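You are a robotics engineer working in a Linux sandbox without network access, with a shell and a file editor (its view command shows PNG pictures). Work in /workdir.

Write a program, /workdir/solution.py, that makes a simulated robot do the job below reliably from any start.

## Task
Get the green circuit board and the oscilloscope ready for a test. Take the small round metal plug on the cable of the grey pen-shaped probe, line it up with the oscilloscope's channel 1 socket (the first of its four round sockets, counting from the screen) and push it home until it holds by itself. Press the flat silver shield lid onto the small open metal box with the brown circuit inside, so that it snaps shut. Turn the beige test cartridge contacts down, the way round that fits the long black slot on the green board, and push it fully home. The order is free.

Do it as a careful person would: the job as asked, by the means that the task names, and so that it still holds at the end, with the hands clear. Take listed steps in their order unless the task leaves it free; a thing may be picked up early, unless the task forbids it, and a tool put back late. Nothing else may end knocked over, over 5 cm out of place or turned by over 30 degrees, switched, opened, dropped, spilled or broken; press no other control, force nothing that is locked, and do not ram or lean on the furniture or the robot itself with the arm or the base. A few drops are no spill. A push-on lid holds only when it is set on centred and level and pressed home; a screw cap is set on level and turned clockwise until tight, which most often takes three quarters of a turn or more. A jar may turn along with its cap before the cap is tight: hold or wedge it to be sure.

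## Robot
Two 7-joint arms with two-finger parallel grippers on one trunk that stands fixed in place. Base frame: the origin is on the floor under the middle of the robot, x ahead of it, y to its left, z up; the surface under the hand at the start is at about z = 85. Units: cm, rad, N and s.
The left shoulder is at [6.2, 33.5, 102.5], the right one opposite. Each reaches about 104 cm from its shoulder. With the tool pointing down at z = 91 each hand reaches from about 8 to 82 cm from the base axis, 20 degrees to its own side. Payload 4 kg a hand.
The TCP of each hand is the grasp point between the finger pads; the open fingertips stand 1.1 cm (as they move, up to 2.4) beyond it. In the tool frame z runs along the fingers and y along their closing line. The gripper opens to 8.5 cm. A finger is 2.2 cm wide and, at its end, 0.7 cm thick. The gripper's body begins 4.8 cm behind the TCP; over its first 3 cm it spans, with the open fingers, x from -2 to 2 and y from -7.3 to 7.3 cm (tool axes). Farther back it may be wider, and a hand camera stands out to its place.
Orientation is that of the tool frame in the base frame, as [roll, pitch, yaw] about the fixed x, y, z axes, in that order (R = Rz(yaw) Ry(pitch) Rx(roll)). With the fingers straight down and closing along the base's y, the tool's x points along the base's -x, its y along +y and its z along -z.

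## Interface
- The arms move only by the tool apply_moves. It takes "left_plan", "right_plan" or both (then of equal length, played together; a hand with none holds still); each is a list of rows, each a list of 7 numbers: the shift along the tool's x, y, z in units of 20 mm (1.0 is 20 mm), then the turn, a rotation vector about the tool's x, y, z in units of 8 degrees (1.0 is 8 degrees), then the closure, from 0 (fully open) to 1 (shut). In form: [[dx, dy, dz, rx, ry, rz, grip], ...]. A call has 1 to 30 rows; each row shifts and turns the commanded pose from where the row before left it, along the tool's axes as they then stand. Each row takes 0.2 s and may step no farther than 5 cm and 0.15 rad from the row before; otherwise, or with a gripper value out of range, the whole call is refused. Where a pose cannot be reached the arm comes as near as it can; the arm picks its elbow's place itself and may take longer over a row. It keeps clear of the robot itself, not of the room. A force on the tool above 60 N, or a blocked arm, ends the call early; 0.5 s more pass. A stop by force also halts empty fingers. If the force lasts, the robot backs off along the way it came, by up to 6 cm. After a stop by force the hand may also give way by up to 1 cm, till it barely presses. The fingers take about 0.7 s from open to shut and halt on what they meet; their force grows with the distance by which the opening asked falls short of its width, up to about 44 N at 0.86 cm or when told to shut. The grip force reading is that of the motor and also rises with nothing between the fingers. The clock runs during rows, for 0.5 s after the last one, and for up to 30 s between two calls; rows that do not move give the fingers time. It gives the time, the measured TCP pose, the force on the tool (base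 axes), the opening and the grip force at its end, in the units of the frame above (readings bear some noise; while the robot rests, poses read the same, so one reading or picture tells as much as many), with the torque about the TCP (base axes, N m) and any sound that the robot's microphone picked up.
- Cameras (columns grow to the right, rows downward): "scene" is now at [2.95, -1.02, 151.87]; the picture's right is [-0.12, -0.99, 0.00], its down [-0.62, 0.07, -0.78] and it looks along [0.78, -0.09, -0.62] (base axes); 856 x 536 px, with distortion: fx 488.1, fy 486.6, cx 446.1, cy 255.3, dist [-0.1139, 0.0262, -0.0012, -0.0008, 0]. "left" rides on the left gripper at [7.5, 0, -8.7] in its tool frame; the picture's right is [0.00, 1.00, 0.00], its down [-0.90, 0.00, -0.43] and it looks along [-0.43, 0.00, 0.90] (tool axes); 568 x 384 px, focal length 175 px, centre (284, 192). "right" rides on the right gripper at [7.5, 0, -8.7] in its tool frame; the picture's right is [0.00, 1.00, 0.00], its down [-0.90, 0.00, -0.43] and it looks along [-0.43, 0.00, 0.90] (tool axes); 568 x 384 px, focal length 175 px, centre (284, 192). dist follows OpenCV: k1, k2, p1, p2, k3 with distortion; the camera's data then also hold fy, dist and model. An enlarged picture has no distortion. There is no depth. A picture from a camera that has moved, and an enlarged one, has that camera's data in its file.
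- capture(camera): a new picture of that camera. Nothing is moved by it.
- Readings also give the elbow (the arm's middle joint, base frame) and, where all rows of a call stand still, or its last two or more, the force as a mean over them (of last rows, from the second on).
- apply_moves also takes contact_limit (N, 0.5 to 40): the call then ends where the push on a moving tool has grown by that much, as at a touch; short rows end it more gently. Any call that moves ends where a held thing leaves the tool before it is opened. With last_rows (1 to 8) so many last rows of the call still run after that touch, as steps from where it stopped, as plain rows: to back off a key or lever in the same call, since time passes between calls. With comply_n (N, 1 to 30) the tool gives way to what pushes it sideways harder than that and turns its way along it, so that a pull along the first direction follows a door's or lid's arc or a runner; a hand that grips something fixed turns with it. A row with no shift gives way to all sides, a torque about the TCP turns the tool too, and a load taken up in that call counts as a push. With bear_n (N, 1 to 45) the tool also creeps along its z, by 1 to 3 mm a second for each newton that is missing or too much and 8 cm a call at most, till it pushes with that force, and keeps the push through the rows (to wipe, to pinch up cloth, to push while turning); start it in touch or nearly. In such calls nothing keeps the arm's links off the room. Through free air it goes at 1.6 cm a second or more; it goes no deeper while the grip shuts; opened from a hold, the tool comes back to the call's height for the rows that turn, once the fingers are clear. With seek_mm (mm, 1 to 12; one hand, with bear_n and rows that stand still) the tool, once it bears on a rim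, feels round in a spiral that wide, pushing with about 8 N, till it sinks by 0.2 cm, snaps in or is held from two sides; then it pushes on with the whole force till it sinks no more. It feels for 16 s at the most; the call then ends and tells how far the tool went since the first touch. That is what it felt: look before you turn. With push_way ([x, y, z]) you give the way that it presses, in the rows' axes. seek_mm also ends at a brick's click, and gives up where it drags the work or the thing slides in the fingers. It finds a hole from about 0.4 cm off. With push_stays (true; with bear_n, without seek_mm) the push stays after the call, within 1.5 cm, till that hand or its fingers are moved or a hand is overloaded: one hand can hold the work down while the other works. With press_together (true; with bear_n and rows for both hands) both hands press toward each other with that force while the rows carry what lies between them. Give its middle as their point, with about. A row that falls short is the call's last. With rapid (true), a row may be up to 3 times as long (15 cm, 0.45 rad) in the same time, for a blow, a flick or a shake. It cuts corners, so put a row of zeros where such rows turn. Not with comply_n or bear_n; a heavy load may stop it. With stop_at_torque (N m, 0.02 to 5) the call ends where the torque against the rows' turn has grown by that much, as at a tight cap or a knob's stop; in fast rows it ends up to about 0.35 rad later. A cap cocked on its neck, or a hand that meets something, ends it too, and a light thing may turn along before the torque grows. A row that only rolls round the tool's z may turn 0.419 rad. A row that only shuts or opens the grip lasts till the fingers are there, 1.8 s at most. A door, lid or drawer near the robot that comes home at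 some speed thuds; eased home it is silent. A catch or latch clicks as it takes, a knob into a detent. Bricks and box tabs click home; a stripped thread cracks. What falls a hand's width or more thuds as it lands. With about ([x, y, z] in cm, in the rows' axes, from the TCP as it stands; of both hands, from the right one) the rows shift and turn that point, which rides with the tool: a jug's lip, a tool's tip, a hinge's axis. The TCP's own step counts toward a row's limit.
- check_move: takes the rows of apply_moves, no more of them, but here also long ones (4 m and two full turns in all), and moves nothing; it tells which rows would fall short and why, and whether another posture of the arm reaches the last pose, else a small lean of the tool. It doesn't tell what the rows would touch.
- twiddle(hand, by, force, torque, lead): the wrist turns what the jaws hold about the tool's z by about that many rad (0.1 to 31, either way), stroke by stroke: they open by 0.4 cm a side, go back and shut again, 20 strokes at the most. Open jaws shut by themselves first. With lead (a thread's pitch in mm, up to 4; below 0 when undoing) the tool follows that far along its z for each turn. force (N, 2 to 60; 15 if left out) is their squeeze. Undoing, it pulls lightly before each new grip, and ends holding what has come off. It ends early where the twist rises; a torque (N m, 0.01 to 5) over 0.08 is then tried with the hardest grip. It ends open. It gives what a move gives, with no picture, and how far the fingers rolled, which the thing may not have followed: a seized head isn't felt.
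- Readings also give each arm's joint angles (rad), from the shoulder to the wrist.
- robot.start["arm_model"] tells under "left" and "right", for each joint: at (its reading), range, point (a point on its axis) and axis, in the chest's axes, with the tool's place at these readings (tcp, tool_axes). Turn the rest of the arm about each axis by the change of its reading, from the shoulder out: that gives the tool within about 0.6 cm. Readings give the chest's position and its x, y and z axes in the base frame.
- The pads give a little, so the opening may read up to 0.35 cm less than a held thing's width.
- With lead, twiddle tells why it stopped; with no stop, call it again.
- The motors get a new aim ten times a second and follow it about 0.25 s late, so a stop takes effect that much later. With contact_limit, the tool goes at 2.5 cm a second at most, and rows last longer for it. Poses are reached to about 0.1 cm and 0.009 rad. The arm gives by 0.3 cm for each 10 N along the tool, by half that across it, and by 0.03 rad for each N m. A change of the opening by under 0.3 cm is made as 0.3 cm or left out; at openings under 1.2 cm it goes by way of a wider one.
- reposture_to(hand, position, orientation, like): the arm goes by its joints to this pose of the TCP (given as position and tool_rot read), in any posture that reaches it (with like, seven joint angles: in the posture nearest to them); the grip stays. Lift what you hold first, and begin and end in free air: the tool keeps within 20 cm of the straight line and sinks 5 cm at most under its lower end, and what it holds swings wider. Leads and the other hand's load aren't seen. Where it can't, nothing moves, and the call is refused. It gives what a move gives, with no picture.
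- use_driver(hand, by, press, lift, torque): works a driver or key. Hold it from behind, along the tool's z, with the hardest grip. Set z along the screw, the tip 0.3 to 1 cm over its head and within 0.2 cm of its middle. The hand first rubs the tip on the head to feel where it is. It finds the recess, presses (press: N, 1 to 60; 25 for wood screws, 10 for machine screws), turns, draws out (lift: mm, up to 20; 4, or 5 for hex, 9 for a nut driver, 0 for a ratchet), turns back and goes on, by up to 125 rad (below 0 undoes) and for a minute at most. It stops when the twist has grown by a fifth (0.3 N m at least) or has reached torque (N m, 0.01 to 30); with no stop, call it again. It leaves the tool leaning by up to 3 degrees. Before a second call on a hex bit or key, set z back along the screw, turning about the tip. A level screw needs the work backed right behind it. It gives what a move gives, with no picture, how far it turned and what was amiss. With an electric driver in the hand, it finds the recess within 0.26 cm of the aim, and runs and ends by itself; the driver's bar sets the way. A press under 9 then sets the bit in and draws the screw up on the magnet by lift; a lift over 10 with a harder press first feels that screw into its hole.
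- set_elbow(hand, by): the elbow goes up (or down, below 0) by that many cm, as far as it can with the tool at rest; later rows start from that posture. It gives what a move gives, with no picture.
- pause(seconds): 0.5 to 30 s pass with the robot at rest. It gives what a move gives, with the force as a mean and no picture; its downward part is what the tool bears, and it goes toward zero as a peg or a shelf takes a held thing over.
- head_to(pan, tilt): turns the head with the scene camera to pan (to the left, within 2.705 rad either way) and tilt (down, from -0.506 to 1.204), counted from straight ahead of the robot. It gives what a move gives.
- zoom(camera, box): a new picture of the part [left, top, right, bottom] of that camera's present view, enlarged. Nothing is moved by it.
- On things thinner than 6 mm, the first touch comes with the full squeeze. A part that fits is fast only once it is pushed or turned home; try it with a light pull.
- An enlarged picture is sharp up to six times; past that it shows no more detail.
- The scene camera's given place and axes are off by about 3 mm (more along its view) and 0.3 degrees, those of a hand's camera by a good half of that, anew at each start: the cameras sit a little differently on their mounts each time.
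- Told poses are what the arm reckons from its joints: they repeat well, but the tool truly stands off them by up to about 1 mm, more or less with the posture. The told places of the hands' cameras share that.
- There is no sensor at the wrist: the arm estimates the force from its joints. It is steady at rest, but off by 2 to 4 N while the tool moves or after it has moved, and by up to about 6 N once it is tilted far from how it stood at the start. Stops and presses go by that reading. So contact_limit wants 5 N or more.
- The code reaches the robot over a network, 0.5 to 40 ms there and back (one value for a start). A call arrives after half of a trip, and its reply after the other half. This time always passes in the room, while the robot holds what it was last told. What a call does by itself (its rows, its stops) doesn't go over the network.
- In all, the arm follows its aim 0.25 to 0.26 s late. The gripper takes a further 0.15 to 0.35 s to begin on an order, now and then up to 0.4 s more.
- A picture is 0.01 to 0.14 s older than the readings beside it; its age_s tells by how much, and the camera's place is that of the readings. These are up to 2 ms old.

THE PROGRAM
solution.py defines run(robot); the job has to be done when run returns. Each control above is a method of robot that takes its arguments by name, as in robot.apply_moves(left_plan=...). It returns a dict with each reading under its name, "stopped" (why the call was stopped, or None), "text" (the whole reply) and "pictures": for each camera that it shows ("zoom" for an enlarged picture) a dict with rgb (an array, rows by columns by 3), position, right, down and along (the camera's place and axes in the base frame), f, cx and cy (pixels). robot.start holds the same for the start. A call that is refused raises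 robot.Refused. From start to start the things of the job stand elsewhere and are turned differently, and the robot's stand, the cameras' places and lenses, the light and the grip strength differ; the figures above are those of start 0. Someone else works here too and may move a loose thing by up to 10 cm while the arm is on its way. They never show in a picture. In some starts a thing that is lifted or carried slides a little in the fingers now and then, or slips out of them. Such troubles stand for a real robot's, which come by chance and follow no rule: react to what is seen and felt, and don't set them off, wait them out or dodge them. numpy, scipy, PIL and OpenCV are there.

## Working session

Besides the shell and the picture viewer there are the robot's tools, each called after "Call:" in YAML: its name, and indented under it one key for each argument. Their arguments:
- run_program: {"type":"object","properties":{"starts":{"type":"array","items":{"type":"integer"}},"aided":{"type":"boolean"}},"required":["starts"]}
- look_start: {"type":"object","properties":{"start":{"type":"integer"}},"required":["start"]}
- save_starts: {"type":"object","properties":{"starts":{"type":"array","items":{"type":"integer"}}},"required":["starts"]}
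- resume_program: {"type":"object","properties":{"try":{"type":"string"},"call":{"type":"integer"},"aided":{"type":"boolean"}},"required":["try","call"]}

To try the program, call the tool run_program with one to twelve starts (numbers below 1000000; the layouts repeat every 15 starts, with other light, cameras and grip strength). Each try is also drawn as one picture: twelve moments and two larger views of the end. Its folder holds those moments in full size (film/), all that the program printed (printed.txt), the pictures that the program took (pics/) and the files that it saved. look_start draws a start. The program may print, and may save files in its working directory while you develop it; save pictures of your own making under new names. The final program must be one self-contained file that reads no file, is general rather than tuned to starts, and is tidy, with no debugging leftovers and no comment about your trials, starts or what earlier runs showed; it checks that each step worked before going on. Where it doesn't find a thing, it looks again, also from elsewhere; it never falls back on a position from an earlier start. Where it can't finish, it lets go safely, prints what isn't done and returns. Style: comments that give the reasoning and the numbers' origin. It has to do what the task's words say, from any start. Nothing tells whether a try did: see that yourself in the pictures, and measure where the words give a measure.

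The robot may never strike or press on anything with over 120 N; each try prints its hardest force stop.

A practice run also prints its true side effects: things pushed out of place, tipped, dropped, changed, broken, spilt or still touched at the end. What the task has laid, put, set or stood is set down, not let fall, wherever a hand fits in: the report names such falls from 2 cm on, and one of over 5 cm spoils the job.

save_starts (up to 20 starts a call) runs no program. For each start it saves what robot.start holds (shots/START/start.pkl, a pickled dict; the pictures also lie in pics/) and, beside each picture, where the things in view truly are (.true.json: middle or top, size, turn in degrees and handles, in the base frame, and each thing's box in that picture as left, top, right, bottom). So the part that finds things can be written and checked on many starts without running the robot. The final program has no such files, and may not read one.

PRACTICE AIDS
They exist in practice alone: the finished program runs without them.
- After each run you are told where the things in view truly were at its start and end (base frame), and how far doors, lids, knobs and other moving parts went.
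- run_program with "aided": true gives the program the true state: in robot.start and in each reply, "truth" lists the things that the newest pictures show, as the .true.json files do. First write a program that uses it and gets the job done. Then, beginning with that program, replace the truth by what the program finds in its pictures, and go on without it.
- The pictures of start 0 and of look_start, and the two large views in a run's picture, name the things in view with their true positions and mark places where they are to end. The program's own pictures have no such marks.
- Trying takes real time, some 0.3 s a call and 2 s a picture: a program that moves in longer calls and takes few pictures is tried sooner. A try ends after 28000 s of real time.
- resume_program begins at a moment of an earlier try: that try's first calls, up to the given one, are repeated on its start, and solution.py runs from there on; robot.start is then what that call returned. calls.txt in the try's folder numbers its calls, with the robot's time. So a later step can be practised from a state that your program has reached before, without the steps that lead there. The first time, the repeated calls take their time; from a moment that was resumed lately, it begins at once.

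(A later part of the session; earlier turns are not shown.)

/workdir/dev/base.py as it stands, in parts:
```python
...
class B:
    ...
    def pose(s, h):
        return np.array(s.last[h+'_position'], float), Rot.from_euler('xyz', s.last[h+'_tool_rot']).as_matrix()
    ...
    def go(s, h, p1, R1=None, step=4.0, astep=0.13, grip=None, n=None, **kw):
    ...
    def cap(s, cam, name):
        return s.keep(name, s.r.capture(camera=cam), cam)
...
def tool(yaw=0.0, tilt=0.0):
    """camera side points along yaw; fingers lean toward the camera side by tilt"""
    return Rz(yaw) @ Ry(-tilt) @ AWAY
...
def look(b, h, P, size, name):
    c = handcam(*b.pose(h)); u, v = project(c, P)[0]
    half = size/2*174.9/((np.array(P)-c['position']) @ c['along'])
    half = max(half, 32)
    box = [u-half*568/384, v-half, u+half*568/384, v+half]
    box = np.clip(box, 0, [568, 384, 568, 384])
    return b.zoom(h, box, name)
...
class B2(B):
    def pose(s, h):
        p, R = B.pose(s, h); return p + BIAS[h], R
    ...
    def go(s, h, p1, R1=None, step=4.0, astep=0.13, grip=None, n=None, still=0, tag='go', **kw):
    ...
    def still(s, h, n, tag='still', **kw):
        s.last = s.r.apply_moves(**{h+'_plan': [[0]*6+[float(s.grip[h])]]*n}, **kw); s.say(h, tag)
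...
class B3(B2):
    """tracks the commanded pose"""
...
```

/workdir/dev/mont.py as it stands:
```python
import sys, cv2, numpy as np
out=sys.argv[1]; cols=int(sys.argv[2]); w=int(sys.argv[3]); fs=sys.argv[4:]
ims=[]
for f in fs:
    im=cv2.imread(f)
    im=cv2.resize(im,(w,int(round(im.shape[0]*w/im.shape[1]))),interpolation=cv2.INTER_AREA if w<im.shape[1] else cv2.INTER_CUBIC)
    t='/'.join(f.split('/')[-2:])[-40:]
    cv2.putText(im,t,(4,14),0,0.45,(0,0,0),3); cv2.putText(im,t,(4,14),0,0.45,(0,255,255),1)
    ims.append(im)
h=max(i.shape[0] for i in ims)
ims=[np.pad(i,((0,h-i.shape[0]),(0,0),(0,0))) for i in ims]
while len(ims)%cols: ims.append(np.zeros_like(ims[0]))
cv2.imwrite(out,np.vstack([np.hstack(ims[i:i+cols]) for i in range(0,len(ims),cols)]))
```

View /workdir/start0/pics/000_scene.png

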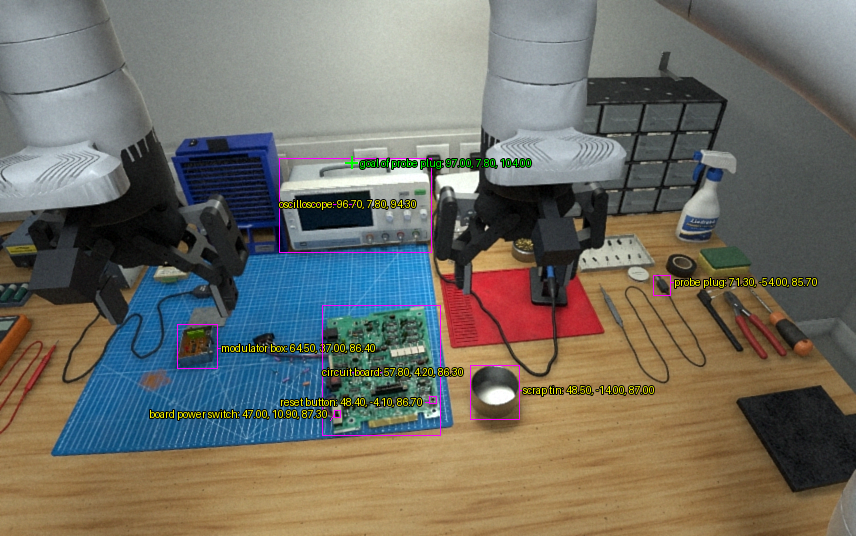

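View /workdir/view/m.png

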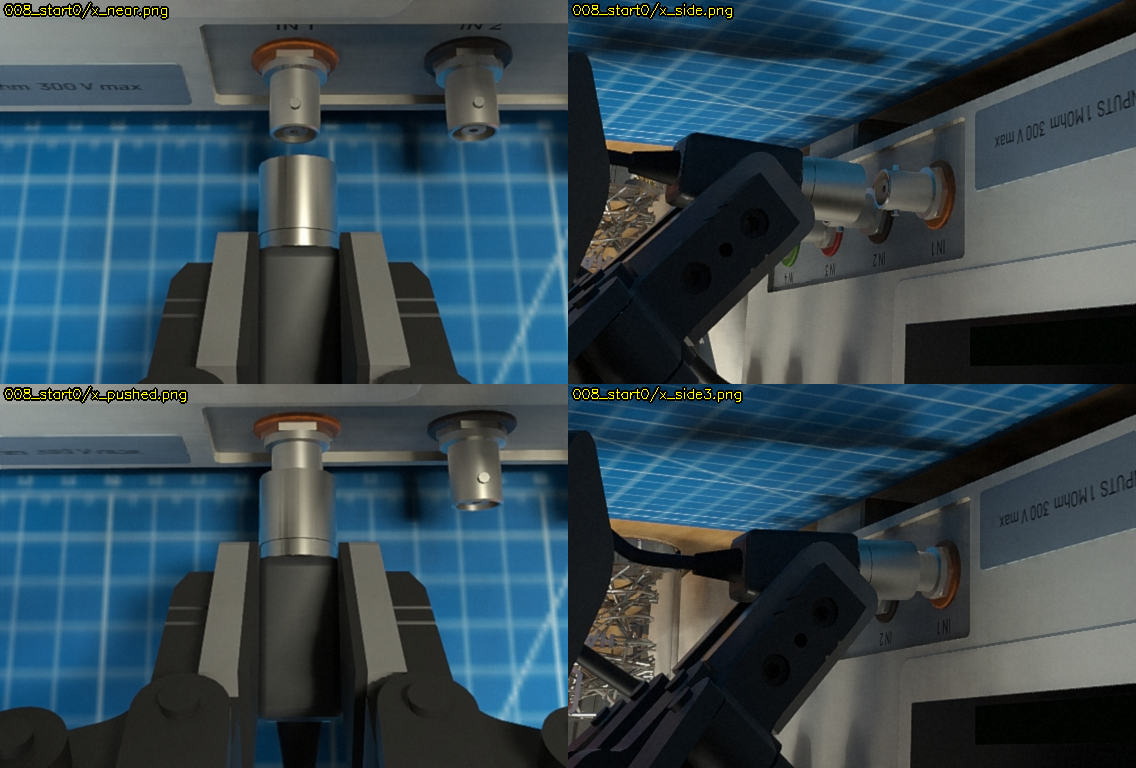

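```bash
cd /workdir; cat > dev/e8.py <<'EOF'
def run(robot):
    b = B3(robot); h = 'right'; b.grip[h] = 1
    R = tool(0, 45); sock = np.array([89.95, 5.87, 88.42])
    p0 = b.pose(h)[0]
    for x in np.arange(.1, 1.6, .1):
        b.go(h, p0+[x, 0, 0], R, step=.1, still=2, tag='x%.2f' % x)
        if abs(x-.8) < .01 or abs(x-1.2) < .01: look(b, h, sock-[1, 0, 0], 7, 'p%.1f' % x)
    look(b, h, sock-[1, 0, 0], 7, 'pushed'); look(b, 'left', sock-[1, 0, 0], 7, 'side3')
    b.cmd[h] = b.pose(h); p0 = b.pose(h)[0]
    for x in (.2, .4, .6):
        b.go(h, p0-[x, 0, 0], R, step=.1, still=2, tag='pull')
    look(b, h, sock-[1, 0, 0], 7, 'pulled')
EOF
cat dev/base.py dev/e8.py > solution.py
```

```text
(no output)
```

Call:
resume_program:
  try: "008_start0"
  call: 35

```text
start 0: the program ran to its end; ended at 86 s after 23 calls; force stops 0; side effects: probe plug is still touched; picture: runs/009_start0/film.png
truly, at the start (base frame, cm): probe plug middle [71.3, -54.0, 85.7], turned -90.0 degrees; oscilloscope middle [96.7, 7.8, 94.3], turned -90.0 degrees; modulator box middle [64.5, 37.0, 86.4], turned -173.0 degrees; circuit board middle [57.8, 4.2, 86.3], turned -84.0 degrees; scrap tin middle [48.5, -14.0, 87.0], turned -90.0 degrees; reset button middle [48.4, -4.1, 86.7], slid to -0.0 (shut 0.0, open 0.2); board power switch middle [47.0, 10.9, 87.3], slid to 0.0 (shut 0.0, open 0.5)
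truly, at the end (base frame, cm): probe plug middle [89.4, 5.9, 88.2], turned -90.0 degrees; oscilloscope middle [97.8, 8.0, 94.3], turned -89.0 degrees; modulator box middle [64.5, 37.0, 86.4], turned -173.0 degrees; circuit board middle [57.8, 4.2, 86.3], turned -84.0 degrees; volts knob middle [91.8, 1.2, 94.0], turned to 0.0 degrees (shut 0.0, open 270.0); trace down button middle [92.0, 22.1, 92.4], slid to -0.0 (shut 0.0, open 0.2); oscilloscope power button middle [92.0, 20.7, 88.0], slid to -0.0 (shut 0.0, open 0.2); trace up button middle [92.0, 22.1, 94.4], slid to -0.0 (shut 0.0, open 0.2); peak volts button middle [92.0, 22.1, 96.4], slid to -0.0 (shut 0.0, open 0.2); timebase knob middle [91.8, -2.6, 94.0], turned to 0.0 degrees (shut 0.0, open 270.0); frequency button middle [92.0, 22.1, 98.4], slid to -0.0 (shut 0.0, open 0.2); auto button middle [92.4, -2.2, 99.2], slid to -0.0 (shut 0.0, open 0.2); trigger level knob middle [91.9, -6.1, 94.0], turned to 135.0 degrees (shut 0.0, open 270.0); run stop button middle [92.5, -5.6, 99.2], slid to -0.0 (shut 0.0, open 0.2); grid mat middle [68.0, 24.5, 85.1], turned -90.0 degrees; clear tip cover middle [83.8, -11.4, 85.8], turned -90.0 degrees
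truly, parts that move: reset button slides from 0 (shut) to 2 (open) mm: -0 at the start, -0 to -0 on the way, -0 at the end; board power switch slides from 0 (shut) to 5 (open) mm: 0 at the start, 0 to 0 on the way, 0 at the end; volts knob turns from 0 (shut) to 270 (open) degrees: 0 at the start, 0 to 0 on the way, 0 at the end; timebase knob turns from 0 (shut) to 270 (open) degrees: 0 at the start, 0 to 0 on the way, 0 at the end; auto button slides from 0 (shut) to 2 (open) mm: -0 at the start, -0 to -0 on the way, -0 at the end; trigger level knob turns from 0 (shut) to 270 (open) degrees: 135 at the start, 135 to 135 on the way, 135 at the end; run stop button slides from 0 (shut) to 2 (open) mm: -0 at the start, -0 to -0 on the way, -0 at the end; oscilloscope power button slides from 0 (shut) to 2 (open) mm: -0 at the start, -0 to -0 on the way, -0 at the end
force: [-14.67, -2.84, -3.74]
x0.80 err [ 0.73 -0.08  0.28] [ 0.432 -0.768  0.426] r p[87.     5.902 90.29 ] F[-15.2, -2.6, -3.9] T[-0.18, -0.13, -0.44] o1.48 g44.0 time: 73.0 | left_mean force: [-2.01, 0.2, 0.15] | right_mean force: [-15.26, -2.68, -3.77]
x0.90 err [ 0.66 -0.14  0.25] [ 0.433 -0.767  0.312] r p[87.17   5.962 90.32 ] F[-15.8, -3.4, -3.9] T[-0.15, -0.19, -0.37] o1.48 g43.9 time: 74.3 | left_mean force: [-1.98, 0.37, -0.34] | right_mean force: [-15.62, -3.39, -3.86]
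x1.00 err [ 0.43 -0.19  0.29] [ 0.31  -0.481  0.134] r p[87.5    6.012 90.28 ] F[-7.7, -1.0, -4.6] T[-0.06, -0.05, -0.22] o1.48 g43.8 time: 75.5 | left_mean force: [-1.63, 0.18, -0.32] | right_mean force: [-9.87, -1.73, -4.85]
x1.10 err [ 0.47 -0.21  0.27] [ 0.27  -0.595  0.037] r p[87.56   6.032 90.3  ] F[-8.3, -0.1, -4.8] T[-0.17, -0.09, -0.35] o1.48 g43.7 time: 76.6 | left_mean force: [-1.5, 0.07, -0.33] | right_mean force: [-8.12, 0.07, -4.75]
x1.20 err [ 0.4  -0.21  0.28] [ 0.269 -0.481  0.094] r p[87.73   6.032 90.29 ] F[-8.0, 2.0, -5.4] T[-0.3, -0.18, -0.46] o1.48 g43.6 time: 77.9 | left_mean force: [-1.44, 0.1, -0.33] | right_mean force: [-7.85, 1.92, -5.45]
x1.30 err [ 0.45 -0.21  0.27] [ 0.31  -0.595  0.134] r p[87.78   6.032 90.3  ] F[-9.4, 1.1, -4.3] T[-0.28, -0.17, -0.43] o1.48 g43.8 time: 79.0 | left_mean force: [-1.46, 0.12, -0.29] | right_mean force: [-9.32, 1.2, -4.23]
x1.40 err [ 0.33 -0.21  0.28] [ 0.351 -0.48   0.06 ] r p[88.     6.032 90.29 ] F[-8.3, 0.5, -4.5] T[-0.16, -0.21, -0.37] o1.48 g43.7 time: 80.4 | left_mean force: [-1.45, 0.16, -0.28] | right_mean force: [-8.44, 0.44, -4.43]
x1.50 err [ 0.43 -0.21  0.28] [ 0.269 -0.481 -0.021] r p[88.     6.032 90.29 ] F[-8.2, 0.6, -4.2] T[-0.19, -0.2, -0.37] o1.48 g44.1 time: 81.5 | left_mean force: [-1.44, 0.14, -0.3] | right_mean force: [-8.19, 0.53, -4.4]
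pull err [-0.18  0.03  0.03] [-0.267 -0.022 -0.038] r p[87.98   6.002 90.26 ] F[-5.6, 0.8, -5.6] T[-0.09, -0.36, -0.19] o1.48 g43.6 time: 83.1 | left_mean force: [-1.43, 0.15, -0.29] | right_mean force: [-5.78, 0.62, -5.71]
pull err [-0.38  0.04  0.04] [-0.428  0.207 -0.258] r p[87.98   5.992 90.25 ] F[-0.6, 2.9, -6.5] T[-0.04, -0.4, -0.12] o1.48 g43.3 time: 84.6 | left_mean force: [-1.42, 0.15, -0.29] | right_mean force: [-0.45, 2.92, -6.59]
pull err [-0.47  0.1   0.04] [-0.508  0.322 -0.225] r p[87.87   5.932 90.25 ] F[1.8, 3.7, -8.4] T[-0.05, -0.63, -0.12] o1.48 g43.9 time: 85.9 | left_mean force: [-1.41, 0.15, -0.28] | right_mean force: [2.2, 3.69, -7.85]
```

```bash
cd /workdir; cut -c1-250 runs/009_start0/printed.txt | head -9; python3 dev/mont.py view/m.png 2 568 runs/009_start0/x_p0.8.png runs/009_start0/x_pushed.png runs/009_start0/x_side3.png runs/009_start0/x_pulled.png
```

```text
x0.10 err [0.25 0.03 0.28] [ 0.351 -0.48   0.06 ] r p[86.78   5.792 90.29 ] F[-4.2, -0.4, -4.8] T[-0.07, -0.01, -0.3] o1.48 g44.0 time: 64.6 | left_mean force: [-2.08, 0.2, 0.16] | right_mean force: [-4.44, -0.4, -5.22]
x0.20 err [0.35 0.02 0.28] [ 0.432 -0.48   0.198] r p[86.78   5.802 90.29 ] F[-7.3, -1.6, -4.3] T[-0.12, 0.04, -0.34] o1.48 g44.1 time: 65.9 | left_mean force: [-2.1, 0.2, 0.16] | right_mean force: [-7.33, -1.68, -4.41]
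x0.30 err [0.45 0.02 0.28] [ 0.432 -0.48   0.198] r p[86.78   5.802 90.29 ] F[-7.6, -1.4, -4.4] T[-0.14, 0.0, -0.36] o1.48 g43.6 time: 67.0 | left_mean force: [-2.08, 0.21, 0.17] | right_mean force: [-7.53, -1.63, -4.31]
x0.40 err [0.54 0.01 0.27] [ 0.432 -0.653  0.312] r p[86.79   5.812 90.3  ] F[-10.6, -3.7, -3.6] T[-0.03, 0.07, -0.3] o1.48 g43.3 time: 68.3 | left_mean force: [-2.07, 0.22, 0.16] | right_mean force: [-10.31, -3.59, -3.58]
x0.50 err [0.63 0.01 0.26] [ 0.514 -0.767  0.392] r p[86.8    5.812 90.31 ] F[-12.2, -4.0, -3.5] T[-0.03, 0.07, -0.3] o1.48 g44.2 time: 69.4 | left_mean force: [-2.08, 0.19, 0.13] | right_mean force: [-12.14, -3.85, -3.38]
x0.60 err [0.73 0.   0.26] [ 0.514 -0.767  0.392] r p[86.8    5.822 90.31 ] F[-14.5, -4.3, -3.2] T[-0.07, 0.11, -0.33] o1.48 g43.9 time: 70.5 | left_mean force: [-2.05, 0.19, 0.15] | right_mean force: [-14.44, -4.34, -3.03]
x0.70 err [ 0.68 -0.06  0.26] [ 0.432 -0.768  0.426] r p[86.95   5.882 90.31 ] F[-14.6, -2.8, -3.9] T[-0.22, -0.07, -0.48] o1.48 g43.9 time: 71.9 | left_mean force: [-2.05, 0.2, 0.16] | right_mean force: [-14.67, -2.84, -3.74]
x0.80 err [ 0.73 -0.08  0.28] [ 0.432 -0.768  0.426] r p[87.     5.902 90.29 ] F[-15.2, -2.6, -3.9] T[-0.18, -0.13, -0.44] o1.48 g44.0 time: 73.0 | left_mean force: [-2.01, 0.2, 0.15] | right_mean force: [-15.26, -2.68, -3.77]
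x0.90 err [ 0.66 -0.14  0.25] [ 0.433 -0.767  0.312] r p[87.17   5.962 90.32 ] F[-15.8, -3.4, -3.9] T[-0.15, -0.19, -0.37] o1.48 g43.9 time: 74.3 | left_mean force: [-1.98, 0.37, -0.34] | right_mean force: [-15.62, -3.39, -3.86]
```

View /workdir/view/m.png

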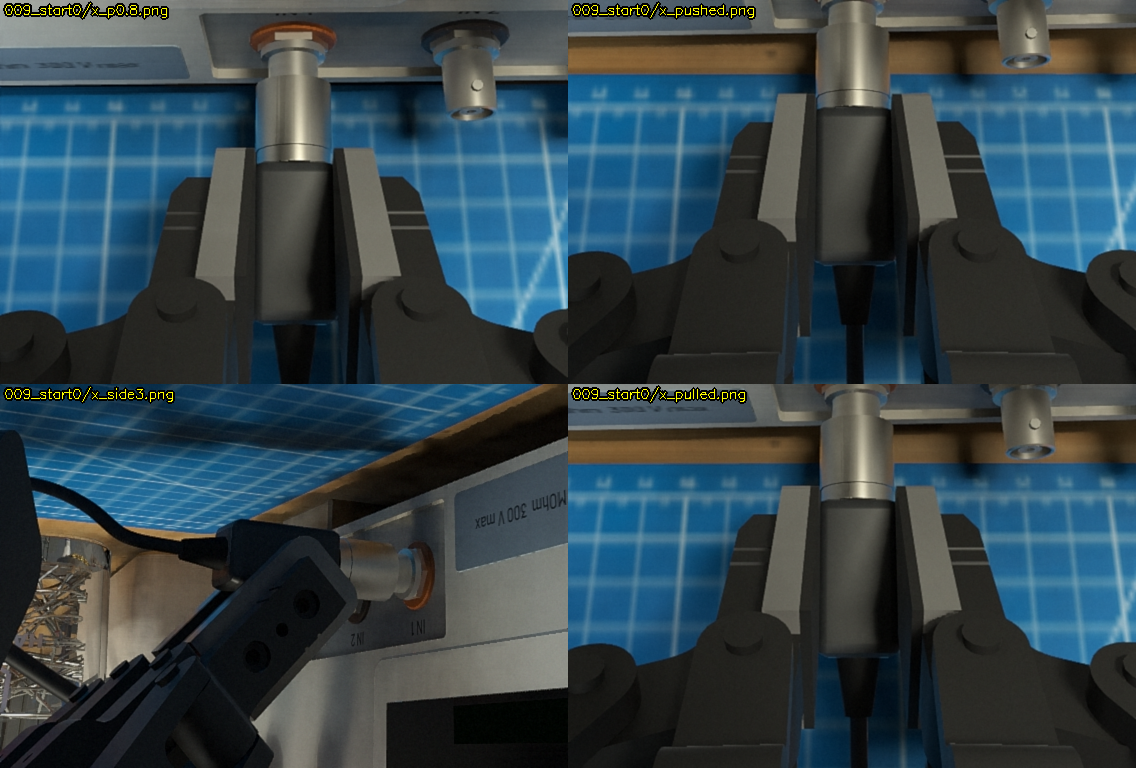

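```bash
cd /workdir; ls shots/0 shots/0/pics; python3 - <<'EOF'
import json,glob
for f in glob.glob('shots/0/pics/*scene*.true.json'):
    d=json.load(open(f))
    for t in (d if isinstance(d,list) else d.get('things',d)): print(t)
EOF
ls runs/00[2-4]*/x_*.png | tr '\n' ' '
```

```text
shots/0:
pics
start.pkl

shots/0/pics:
000_left.json
000_left.png
000_left.true.json
000_right.json
000_right.png
000_right.true.json
000_scene.json
000_scene.png
000_scene.true.json
{'name': 'probe plug', 'centre': [71.3, -54.0, 85.7], 'size': [1.5, 1.5, 4.4], 'yaw': -90.0, 'tilt': 90, 'foot_top_z': [85.0, 86.5], 'box': [653, 275, 670, 295]}
{'name': 'oscilloscope', 'centre': [96.7, 7.8, 94.3], 'size': [31.2, 18.7, 13.7], 'yaw': -90.0, 'tilt': 90, 'foot_top_z': [85.0, 103.7], 'box': [279, 158, 431, 252]}
{'name': 'modulator box', 'centre': [64.5, 37.0, 86.4], 'size': [7.1, 6.0, 2.3], 'yaw': -173.0, 'tilt': 0, 'foot_top_z': [85.2, 87.5], 'box': [177, 324, 217, 368]}
{'name': 'circuit board', 'centre': [57.8, 4.2, 86.3], 'size': [19.9, 25.4, 2.1], 'yaw': -84.0, 'tilt': 0, 'foot_top_z': [85.2, 87.3], 'box': [322, 305, 440, 435]}
{'name': 'scrap tin', 'centre': [48.5, -14.0, 87.0], 'size': [7.6, 7.6, 4.0], 'yaw': -90.0, 'tilt': 0, 'foot_top_z': [85.0, 89.0], 'box': [470, 365, 519, 419]}
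{'name': 'reset button', 'centre': [48.4, -4.1, 86.7], 'handles': [[48.4, -4.1, 87.3]], 'moves': 'slides', 'axis': [0.0, 0.0, -1.0], 'now': -0.0, 'shut_open': [0.0, 0.2], 'box': [429, 396, 436, 403]}
{'name': 'board power switch', 'centre': [47.0, 10.9, 87.3], 'handles': [[47.0, 10.9, 87.5]], 'moves': 'slides', 'axis': [1.0, 0.1, 0.0], 'now': 0.0, 'shut_open': [0.0, 0.5], 'box': [334, 410, 340, 417]}
runs/002_start0/x_board.png runs/002_start0/x_box.png runs/002_start0/x_cart.png runs/002_start0/x_lid.png runs/002_start0/x_plug.png runs/002_start0/x_scene.png runs/002_start0/x_scene2.png runs/002_start0/x_scope.png runs/003_start0/x_board_a.png runs/003_start0/x_box_a.png runs/003_start0/x_box_a2.png runs/003_start0/x_box_b.png runs/003_start0/x_box_c.png runs/003_start0/x_box_d.png runs/003_start0/x_box_e.png runs/003_start0/x_box_f.png runs/003_start0/x_cart_a.png runs/003_start0/x_cart_b.png runs/003_start0/x_cart_c.png runs/003_start0/x_full_a.png runs/003_start0/x_full_b.png runs/003_start0/x_lid_a.png runs/003_start0/x_lid_b.png runs/003_start0/x_plug_a.png runs/003_start0/x_plug_b.png runs/003_start0/x_plug_c.png runs/003_start0/x_slot_a.png runs/003_start0/x_slot_b.png runs/003_start0/x_slot_c.png runs/003_start0/x_slot_d.png runs/003_start0/x_sock_a.png runs/003_start0/x_sock_b.png runs/003_start0/x_sock_c.png runs/003_start0/x_sock_d.png runs/004_start0/x_box0.png runs/004_start0/x_box1.png runs/004_start0/x_box2.png runs/004_start0/x_box3.png runs/004_start0/x_box4.png runs/004_start0/x_box5.png runs/004_start0/x_box6.png runs/004_start0/x_box7.png runs/004_start0/x_box8.png runs/004_start0/x_cal_left_0.png runs/004_start0/x_cal_left_1.png runs/004_start0/x_cal_left_2.png runs/004_start0/x_cal_left_3.png runs/004_start0/x_cal_left_4.png runs/004_start0/x_cal_left_5.png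 runs/004_start0/x_cal_left_6.png runs/004_start0/x_cal_left_7.png runs/004_start0/x_cal_right_0.png runs/004_start0/x_cal_right_1.png runs/004_start0/x_cal_right_2.png runs/004_start0/x_cal_right_3.png runs/004_start0/x_cal_right_4.png runs/004_start0/x_cal_right_5.png runs/004_start0/x_cal_right_6.png runs/004_start0/x_cal_right_7.png runs/004_start0/x_cart0.png runs/004_start0/x_cart1.png runs/004_start0/x_cart2.png runs/004_start0/x_cart3.png runs/004_start0/x_lid0.png runs/004_start0/x_lid1.png runs/004_start0/x_lid2.png runs/004_start0/x_lid3.png runs/004_start0/x_plug0.png runs/004_start0/x_plug1.png runs/004_start0/x_plug2.png runs/004_start0/x_plug3.png runs/004_start0/x_plug4.png runs/004_start0/x_slot0.png runs/004_start0/x_slot1.png runs/004_start0/x_slot2.png runs/004_start0/x_slot3.png runs/004_start0/x_slot4.png runs/004_start0/x_sock0.png runs/004_start0/x_sock1.png runs/004_start0/x_sock2.png runs/004_start0/x_sock3.png runs/004_start0/x_sockw0.png runs/004_start0/x_sockw1.png runs/004_start0/x_sockw2.png runs/004_start0/x_sockw3.png 
```

```bash
cd /workdir; python3 dev/mont.py view/m.png 2 760 runs/002_start0/x_scope.png runs/002_start0/x_scene.png runs/002_start0/x_cart.png runs/002_start0/x_board.png
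```

```text
(no output)
```

View /workdir/view/m.png

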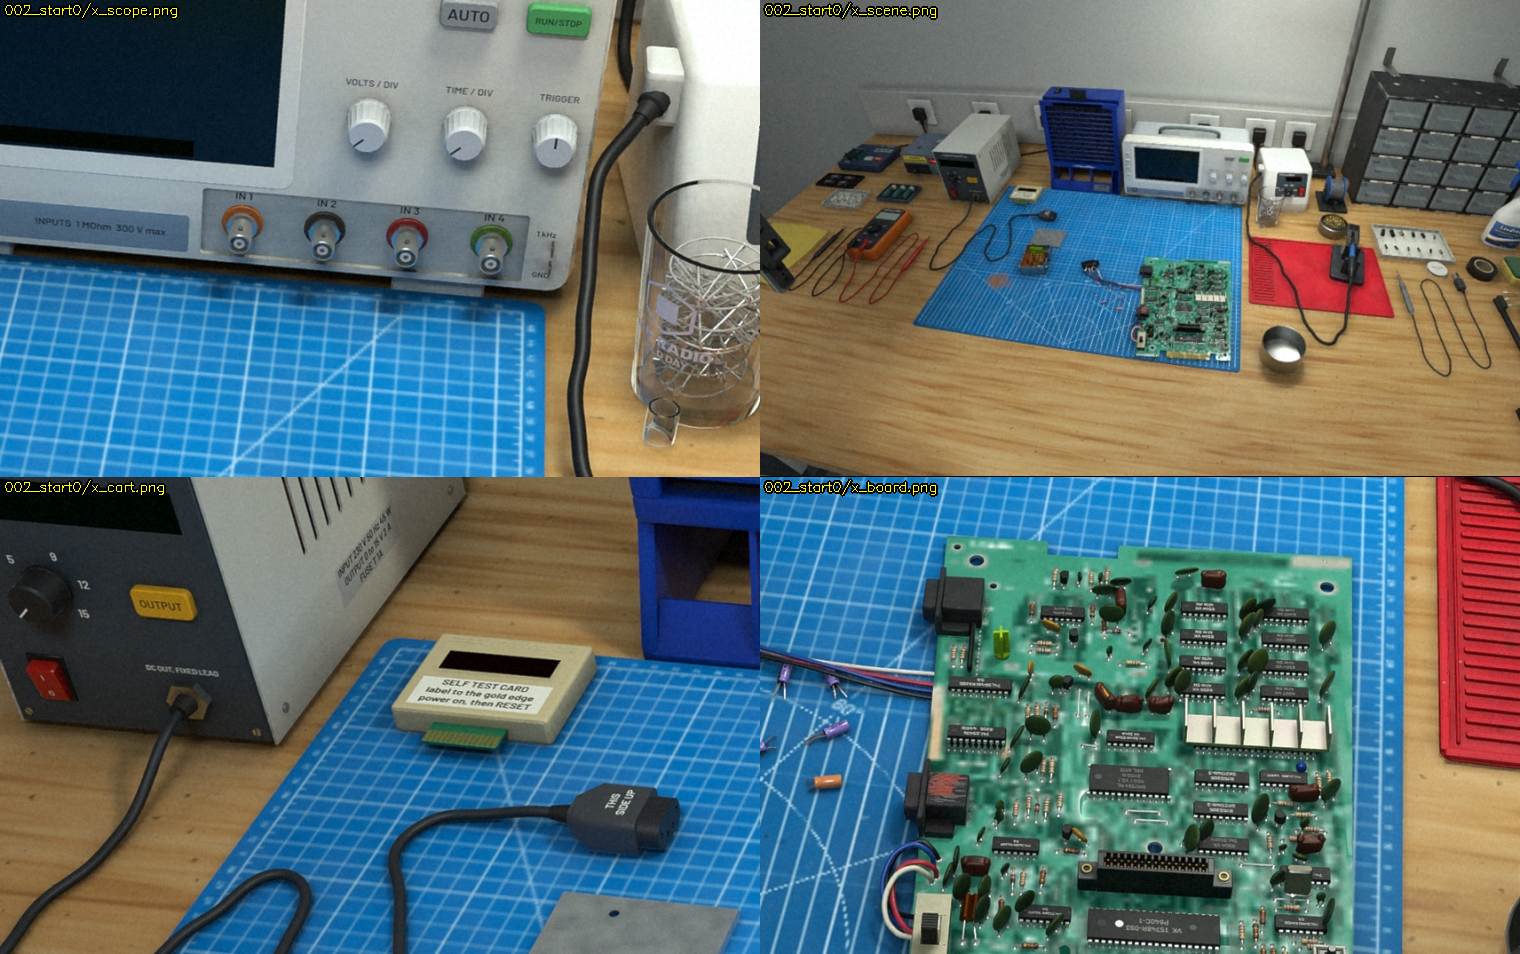

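View /workdir/runs/009_start0/film.png

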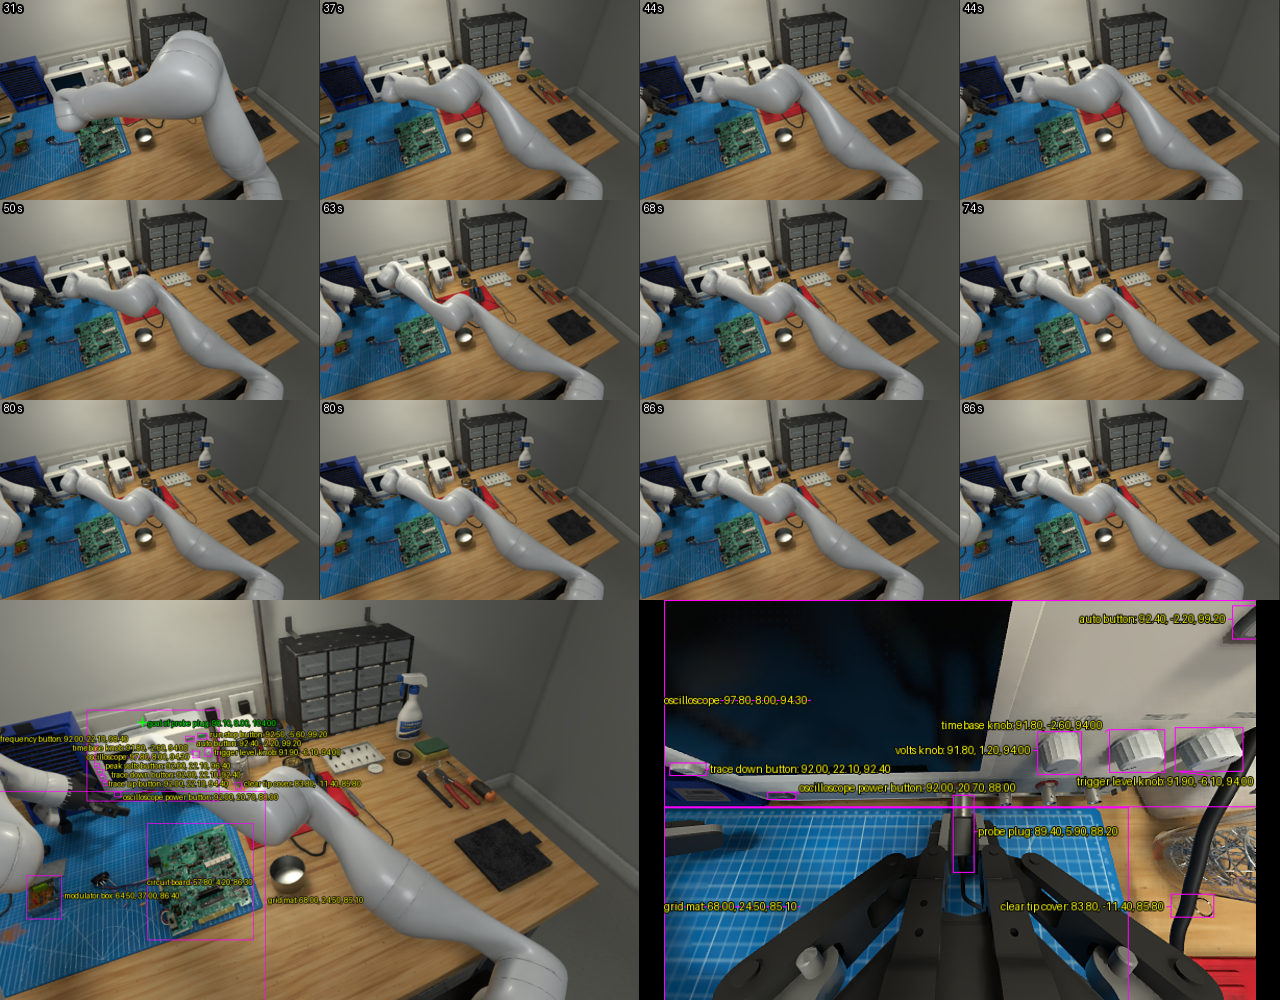

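```bash
cd /workdir; cat > dev/e9.py <<'EOF'
def run(robot):
    b = B3(robot); h = 'right'; b.grip[h] = 1
    R = tool(0, 45); sock = np.array([89.95, 5.87, 88.42])
    b.go('left', [72, 28, 100], tool(120, -30)); b.go('left', [70, 28, 108], tool(0, 20), grip=1)
    b.go('left', [93.5, 19.5, 108], tool(0, 45), still=1)
    b.cap('left', 'top')
    b.go('left', [93.5, 19.5, 101], tool(0, 45), step=.4, contact_limit=6)
    b.go('left', b.cmd['left'][0]-[0, 0, .7], tool(0, 45), step=.2, still=2)
    p0 = b.pose(h)[0]; b.cmd[h] = b.pose(h)
    for x in np.arange(.2, 1.7, .15):
        b.go(h, p0+[x, 0, 0], R, step=.1, still=2, tag='x%.2f' % x)
        if b.last['right_wrist_force'][0] < -33: break
    look(b, h, sock-[1, 0, 0], 7, 'pushed')
    b.cmd[h] = b.pose(h); p0 = b.pose(h)[0]
    b.go(h, p0, R, step=.1, still=2, tag='x')
EOF
cat dev/base.py dev/e9.py > solution.py
```

```text
(no output)
```

Call:
resume_program:
  try: "008_start0"
  call: 35

```text
start 0: the program ran to its end; ended at 90 s after 18 calls; force stops 0; side effects: scope is still touched; probe plug is still touched; picture: runs/010_start0/film.png
truly, at the start (base frame, cm): probe plug middle [71.3, -54.0, 85.7], turned -90.0 degrees; oscilloscope middle [96.7, 7.8, 94.3], turned -90.0 degrees; modulator box middle [64.5, 37.0, 86.4], turned -173.0 degrees; circuit board middle [57.8, 4.2, 86.3], turned -84.0 degrees; scrap tin middle [48.5, -14.0, 87.0], turned -90.0 degrees; reset button middle [48.4, -4.1, 86.7], slid to -0.0 (shut 0.0, open 0.2); board power switch middle [47.0, 10.9, 87.3], slid to 0.0 (shut 0.0, open 0.5)
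truly, at the end (base frame, cm): probe plug middle [89.6, 5.9, 88.2], turned -90.0 degrees; oscilloscope middle [97.9, 8.1, 94.3], turned -87.0 degrees; modulator box middle [64.5, 37.0, 86.4], turned -173.0 degrees; circuit board middle [57.8, 4.2, 86.3], turned -84.0 degrees; frequency button middle [91.7, 22.0, 98.4], slid to -0.0 (shut 0.0, open 0.2); volts knob middle [92.1, 1.1, 94.0], turned to 0.0 degrees (shut 0.0, open 270.0); peak volts button middle [91.7, 22.0, 96.4], slid to -0.0 (shut 0.0, open 0.2); timebase knob middle [92.3, -2.7, 94.0], turned to 0.0 degrees (shut 0.0, open 270.0); trace up button middle [91.7, 22.0, 94.4], slid to -0.0 (shut 0.0, open 0.2); trace down button middle [91.7, 22.0, 92.4], slid to -0.0 (shut 0.0, open 0.2); auto button middle [92.8, -2.2, 99.2], slid to -0.0 (shut 0.0, open 0.2); trigger level knob middle [92.4, -6.2, 94.0], turned to 135.0 degrees (shut 0.0, open 270.0); spent carbon filter middle [95.3, 34.2, 102.4], turned -90.0 degrees; oscilloscope power button middle [91.8, 20.7, 88.0], slid to -0.0 (shut 0.0, open 0.2); run stop button middle [93.0, -5.6, 99.2], slid to -0.0 (shut 0.0, open 0.2); fan rotor middle [98.7, 34.2, 100.5], turned to 0.0 degrees (shut 0.0, open 360.0)
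truly, parts that move: reset button slides from 0 (shut) to 2 (open) mm: -0 at the start, -0 to -0 on the way, -0 at the end; board power switch slides from 0 (shut) to 5 (open) mm: 0 at the start, 0 to 0 on the way, 0 at the end; volts knob turns from 0 (shut) to 270 (open) degrees: 0 at the start, 0 to 0 on the way, 0 at the end; trace down button slides from 0 (shut) to 2 (open) mm: -0 at the start, -0 to -0 on the way, -0 at the end; oscilloscope power button slides from 0 (shut) to 2 (open) mm: -0 at the start, -0 to -0 on the way, -0 at the end; trace up button slides from 0 (shut) to 2 (open) mm: -0 at the start, -0 to -0 on the way, -0 at the end; peak volts button slides from 0 (shut) to 2 (open) mm: -0 at the start, -0 to -0 on the way, -0 at the end; timebase knob turns from 0 (shut) to 270 (open) degrees: 0 at the start, 0 to 0 on the way, 0 at the end
an force: [-0.25, -0.27, -2.35]
x0.20 err [0.27 0.02 0.27] [ 0.228 -0.481  0.111] r p[86.8    5.822 90.29 ] F[-10.3, -1.2, -3.3] T[-0.15, -0.52, -0.16] o1.48 g43.6 time: 77.3 | left_mean force: [-0.55, 0.14, 5.23] | right_mean force: [-10.02, -0.94, -3.16]
x0.35 err [0.42 0.02 0.27] [ 0.268 -0.596  0.266] r p[86.8    5.822 90.29 ] F[-12.4, -1.6, -3.0] T[-0.18, -0.5, -0.19] o1.48 g43.8 time: 78.6 | left_mean force: [-0.35, 0.14, 5.17] | right_mean force: [-12.36, -1.59, -3.03]
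x0.50 err [0.42 0.   0.27] [ 0.268 -0.596  0.266] r p[86.95   5.842 90.29 ] F[-10.4, -2.5, -3.5] T[-0.05, -0.4, -0.06] o1.48 g44.5 time: 79.9 | left_mean force: [-0.09, 0.62, 4.66] | right_mean force: [-10.15, -2.43, -3.37]
x0.65 err [0.49 0.03 0.28] [ 0.228 -0.596  0.225] r p[87.03   5.812 90.28 ] F[-9.3, -1.6, -4.0] T[-0.16, -0.35, -0.08] o1.48 g43.9 time: 81.2 | left_mean force: [0.05, -0.19, 5.96] | right_mean force: [-9.17, -1.56, -4.21]
x0.80 err [0.49 0.01 0.26] [ 0.268 -0.596  0.266] r p[87.18   5.832 90.3  ] F[-9.7, -0.9, -2.6] T[-0.13, -0.32, -0.13] o1.48 g44.1 time: 82.5 | left_mean force: [1.21, 0.36, 5.1] | right_mean force: [-9.61, -1.01, -2.63]
x0.95 err [ 0.45 -0.01  0.27] [ 0.228 -0.481  0.111] r p[87.37   5.852 90.29 ] F[-10.1, -2.1, -2.4] T[0.01, -0.31, 0.0] o1.48 g43.7 time: 83.9 | left_mean force: [0.19, 0.81, 5.8] | right_mean force: [-10.31, -1.96, -2.54]
x1.10 err [0.5  0.03 0.27] [ 0.188 -0.596  0.071] r p[87.47   5.812 90.29 ] F[-11.3, -2.2, -1.8] T[0.03, -0.34, -0.01] o1.48 g44.2 time: 85.2 | left_mean force: [-0.46, -0.36, 5.95] | right_mean force: [-11.1, -2.05, -1.79]
x1.25 err [ 0.51 -0.02  0.27] [ 0.188 -0.596  0.071] r p[87.61   5.862 90.29 ] F[-10.2, 0.1, -2.6] T[-0.19, -0.27, -0.24] o1.48 g44.0 time: 86.5 | left_mean force: [-0.84, 0.21, 4.54] | right_mean force: [-10.26, 0.06, -2.6]
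x1.40 err [ 0.52 -0.04  0.26] [ 0.188 -0.596  0.071] r p[87.75   5.882 90.3  ] F[-10.8, -1.1, -1.9] T[-0.11, -0.32, -0.12] o1.48 g43.6 time: 87.8 | left_mean force: [-1.06, -0.36, 5.66] | right_mean force: [-10.98, -1.19, -1.71]
x1.55 err [ 0.57 -0.04  0.27] [ 0.188 -0.596  0.071] r p[87.85   5.882 90.29 ] F[-11.4, -1.7, -2.6] T[-0.04, -0.41, -0.15] o1.48 g43.7 time: 89.1 | left_mean force: [-0.77, -0.33, 5.91] | right_mean force: [-11.51, -1.73, -2.48]
x err [-0.16 -0.01  0.05] [-0.064  0.092  0.165] r p[88.01   5.892 90.24 ] F[-7.0, -1.7, -2.7] T[0.08, -0.26, 0.03] o1.48 g43.9 time: 90.3 | left_mean force: [-0.94, -0.23, 5.15] | right_mean force: [-7.35, -1.58, -2.75]
```

```bash
cd /workdir; cut -c1-330 runs/010_start0/printed.txt | head -6; python3 dev/mont.py view/m.png 2 568 runs/010_start0/x_top.png runs/010_start0/x_pushed.png
```

```text
go err [-0.004  0.026  0.02 ] [ 0.129  0.166 -0.252] l p[72.004 27.974 99.98 ] F[-0.9, -0.4, 0.0] T[0.0, -0.06, -0.07] o8.53 g0.2 time: 64.7
go err [-0.024 -0.014  0.09 ] [-0.086 -0.118  0.255] l p[ 70.024  28.014 107.91 ] F[0.1, -0.4, -1.2] T[0.06, 0.11, 0.09] o0.0 g35.1 time: 68.7
go err [-0.014 -0.014 -0.03 ] [ 0.065 -0.309 -0.05 ] l p[ 93.514  19.514 108.03 ] F[-1.4, 0.1, -3.3] T[-0.18, -0.28, -0.09] o0.0 g35.3 time: 71.0
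go err [ 0.016 -0.024 -3.32 ] [ 0.145  0.092 -0.084] l p[ 93.484  19.524 104.32 ] F[-1.9, 0.2, 0.4] T[-0.21, -0.3, -0.05] o0.0 g35.5 time: 74.0 | stopped in row 12 (left hand): the force on the tool changed by as much as was asked; the commanded pose now lies on the row's line, as far along as the tool got
go err [ 0.026 -0.054 -0.69 ] [ 0.064  0.608 -0.05 ] l p[ 93.474  19.554 104.31 ] F[-1.7, 0.8, 6.2] T[-0.18, -0.36, -0.04] o0.0 g33.6 time: 75.8 | left_mean force: [-1.86, 0.71, 6.12] | right_mean force: [-0.25, -0.27, -2.35]
x0.20 err [0.27 0.02 0.27] [ 0.228 -0.481  0.111] r p[86.8    5.822 90.29 ] F[-10.3, -1.2, -3.3] T[-0.15, -0.52, -0.16] o1.48 g43.6 time: 77.3 | left_mean force: [-0.55, 0.14, 5.23] | right_mean force: [-10.02, -0.94, -3.16]
```

View /workdir/view/m.png

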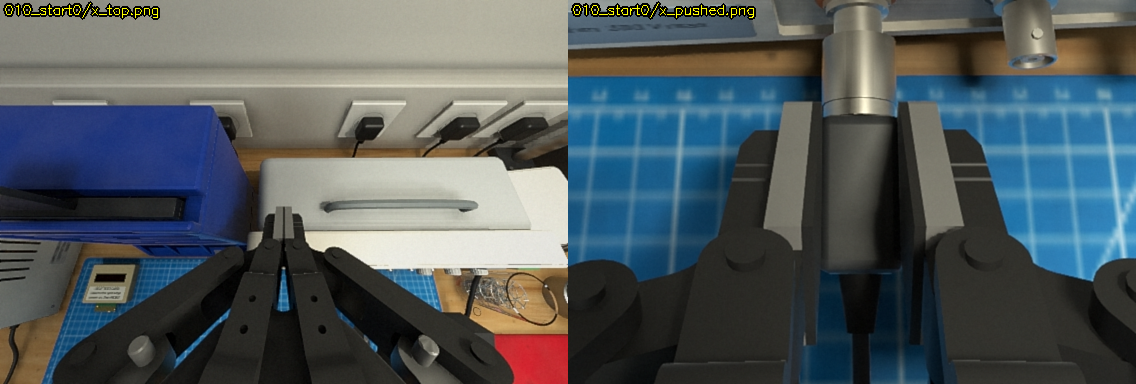

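```bash
cd /workdir; cat > dev/e9.py <<'EOF'
def run(robot):
    b = B3(robot); h = 'right'; b.grip[h] = 1
    R = tool(0, 45); sock = np.array([89.95, 5.87, 88.42]); RL = tool(-25, 52)
    b.go('left', [72, 28, 100], tool(120, -30)); b.go('left', [70, 28, 108], tool(0, 20), grip=1)
    b.go('left', [92.5, 9.5, 107], RL, still=1)
    b.cap('left', 'top')
    b.go('left', [92.5, 9.5, 101], RL, step=.4, contact_limit=6)
    b.still('left', 3, 'hold', bear_n=35, push_way=[float(v) for v in RL.T @ [0, 0, -1]], push_stays=True)
    b.cap('left', 'top2')
    p0 = b.pose(h)[0]; b.cmd[h] = b.pose(h)
    for x in np.arange(.3, 1.7, .15):
        b.go(h, p0+[x, 0, 0], R, step=.1, still=2, tag='x%.2f' % x)
        if b.last['right_wrist_force'][0] < -33: break
    look(b, h, sock-[1, 0, 0], 7, 'pushed')
    b.cmd[h] = b.pose(h); p0 = b.pose(h)[0]
    b.go(h, p0, R, step=.1, still=2, tag='x')
EOF
cat dev/base.py dev/e9.py > solution.py
```

```text
(no output)
```

Call:
resume_program:
  try: "008_start0"
  call: 35

```text
start 0: the program ran to its end; ended at 89 s after 19 calls; force stops 0; side effects: scope is still touched; probe plug is still touched; picture: runs/011_start0/film.png
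truly, at the start (base frame, cm): probe plug middle [71.3, -54.0, 85.7], turned -90.0 degrees; oscilloscope middle [96.7, 7.8, 94.3], turned -90.0 degrees; modulator box middle [64.5, 37.0, 86.4], turned -173.0 degrees; circuit board middle [57.8, 4.2, 86.3], turned -84.0 degrees; scrap tin middle [48.5, -14.0, 87.0], turned -90.0 degrees; reset button middle [48.4, -4.1, 86.7], slid to -0.0 (shut 0.0, open 0.2); board power switch middle [47.0, 10.9, 87.3], slid to 0.0 (shut 0.0, open 0.5)
truly, at the end (base frame, cm): probe plug middle [89.2, 5.8, 88.3], turned -90.0 degrees; oscilloscope middle [97.1, 7.9, 94.3], turned -89.0 degrees; modulator box middle [64.5, 37.0, 86.4], turned -173.0 degrees; circuit board middle [57.8, 4.2, 86.3], turned -84.0 degrees; volts knob middle [91.1, 1.1, 94.0], turned to 0.0 degrees (shut 0.0, open 270.0); timebase knob middle [91.1, -2.7, 94.0], turned to 0.0 degrees (shut 0.0, open 270.0); auto button middle [91.7, -2.3, 99.2], slid to -0.0 (shut 0.0, open 0.2); trigger level knob middle [91.2, -6.2, 94.0], turned to 135.0 degrees (shut 0.0, open 270.0); frequency button middle [91.4, 22.0, 98.4], slid to -0.0 (shut 0.0, open 0.2); peak volts button middle [91.4, 22.0, 96.4], slid to -0.0 (shut 0.0, open 0.2); run stop button middle [91.7, -5.7, 99.2], slid to -0.0 (shut 0.0, open 0.2); oscilloscope power button middle [91.4, 20.6, 88.0], slid to -0.0 (shut 0.0, open 0.2); trace up button middle [91.4, 22.0, 94.4], slid to -0.0 (shut 0.0, open 0.2); trace down button middle [91.4, 22.0, 92.4], slid to -0.0 (shut 0.0, open 0.2); clear tip cover middle [83.8, -11.4, 85.8], turned -90.0 degrees; wound wire tangle middle [87.1, -12.9, 90.0], turned -90.0 degrees
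truly, parts that move: reset button slides from 0 (shut) to 2 (open) mm: -0 at the start, -0 to -0 on the way, -0 at the end; board power switch slides from 0 (shut) to 5 (open) mm: 0 at the start, 0 to 0 on the way, 0 at the end; volts knob turns from 0 (shut) to 270 (open) degrees: 0 at the start, 0 to 0 on the way, 0 at the end; trace down button slides from 0 (shut) to 2 (open) mm: -0 at the start, -0 to -0 on the way, -0 at the end; oscilloscope power button slides from 0 (shut) to 2 (open) mm: -0 at the start, -0 to -0 on the way, -0 at the end; trace up button slides from 0 (shut) to 2 (open) mm: -0 at the start, -0 to -0 on the way, -0 at the end; peak volts button slides from 0 (shut) to 2 (open) mm: -0 at the start, -0 to -0 on the way, -0 at the end; timebase knob turns from 0 (shut) to 270 (open) degrees: 0 at the start, 0 to 0 on the way, 0 at the end
[-11.6, -2.1, -3.3] T[-0.36, -0.21, -0.39] o1.48 g44.0 time: 77.7 | left_mean force: [-4.27, -0.13, 24.14] | left_still pressing with: 35 | right_mean force: [-11.68, -2.0, -3.25]
x0.60 err [0.63 0.05 0.25] [ 0.229 -0.71   0.111] r p[86.84   5.792 90.3  ] F[-13.0, -1.6, -3.9] T[-0.43, -0.4, -0.44] o1.48 g43.6 time: 79.0 | left_mean force: [-2.92, 0.81, 23.99] | left_still pressing with: 35 | right_mean force: [-12.89, -1.56, -4.01]
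x0.75 err [0.68 0.02 0.24] [ 0.228 -0.768  0.225] r p[86.94   5.822 90.31 ] F[-14.7, -2.5, -3.2] T[-0.35, -0.25, -0.4] o1.48 g43.7 time: 80.3 | left_mean force: [-1.32, 2.04, 23.21] | left_still pressing with: 35 | right_mean force: [-14.87, -2.44, -3.36]
x0.90 err [0.83 0.02 0.24] [ 0.229 -0.882  0.11 ] r p[86.94   5.822 90.31 ] F[-16.9, -2.8, -2.7] T[-0.34, -0.31, -0.41] o1.48 g43.8 time: 81.6 | left_mean force: [-1.07, 2.09, 23.07] | left_still pressing with: 35 | right_mean force: [-16.63, -2.78, -2.76]
x1.05 err [0.87 0.02 0.25] [ 0.311 -0.882  0.191] r p[87.05   5.822 90.3  ] F[-17.3, -3.7, -3.4] T[-0.35, -0.3, -0.46] o1.48 g43.6 time: 82.9 | left_mean force: [0.52, 0.52, 23.65] | left_still pressing with: 35 | right_mean force: [-17.27, -3.39, -3.44]
x1.20 err [ 0.89 -0.01  0.22] [ 0.352 -0.996  0.23 ] r p[87.18   5.852 90.33 ] F[-20.6, -4.9, -1.7] T[-0.33, -0.17, -0.43] o1.48 g44.0 time: 84.2 | left_mean force: [1.92, -0.3, 23.02] | left_still pressing with: 35 | right_mean force: [-20.36, -4.81, -1.7]
x1.35 err [0.74 0.   0.24] [ 0.229 -0.71   0.111] r p[87.48   5.842 90.31 ] F[-15.9, -2.4, -1.2] T[-0.41, -0.11, -0.46] o1.48 g43.8 time: 85.6 | left_mean force: [1.3, 0.38, 22.48] | left_still pressing with: 35 | right_mean force: [-15.85, -2.52, -1.13] | heard: snap
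x1.50 err [ 0.77 -0.02  0.24] [ 0.229 -0.825  0.11 ] r p[87.6    5.862 90.31 ] F[-17.3, -2.3, -1.0] T[-0.38, -0.2, -0.4] o1.48 g43.3 time: 86.9 | left_mean force: [1.39, 0.4, 22.45] | left_still pressing with: 35 | right_mean force: [-17.23, -2.36, -0.94]
x1.65 err [ 0.9  -0.03  0.23] [ 0.27  -0.882  0.093] r p[87.62   5.872 90.32 ] F[-20.7, -3.4, -0.6] T[-0.39, -0.19, -0.42] o1.48 g43.6 time: 88.2 | left_mean force: [1.64, 0.38, 22.32] | left_still pressing with: 35 | right_mean force: [-20.54, -3.45, -0.39]
x err [-0.03  0.    0.04] [ 0.227 -0.194  0.112] r p[87.65   5.872 90.28 ] F[-18.8, -4.1, -1.9] T[-0.3, -0.08, -0.4] o1.48 g43.8 time: 89.4 | left_mean force: [2.17, -0.11, 22.76] | left_still pressing with: 35 | right_mean force: [-18.76, -4.24, -1.96]
```

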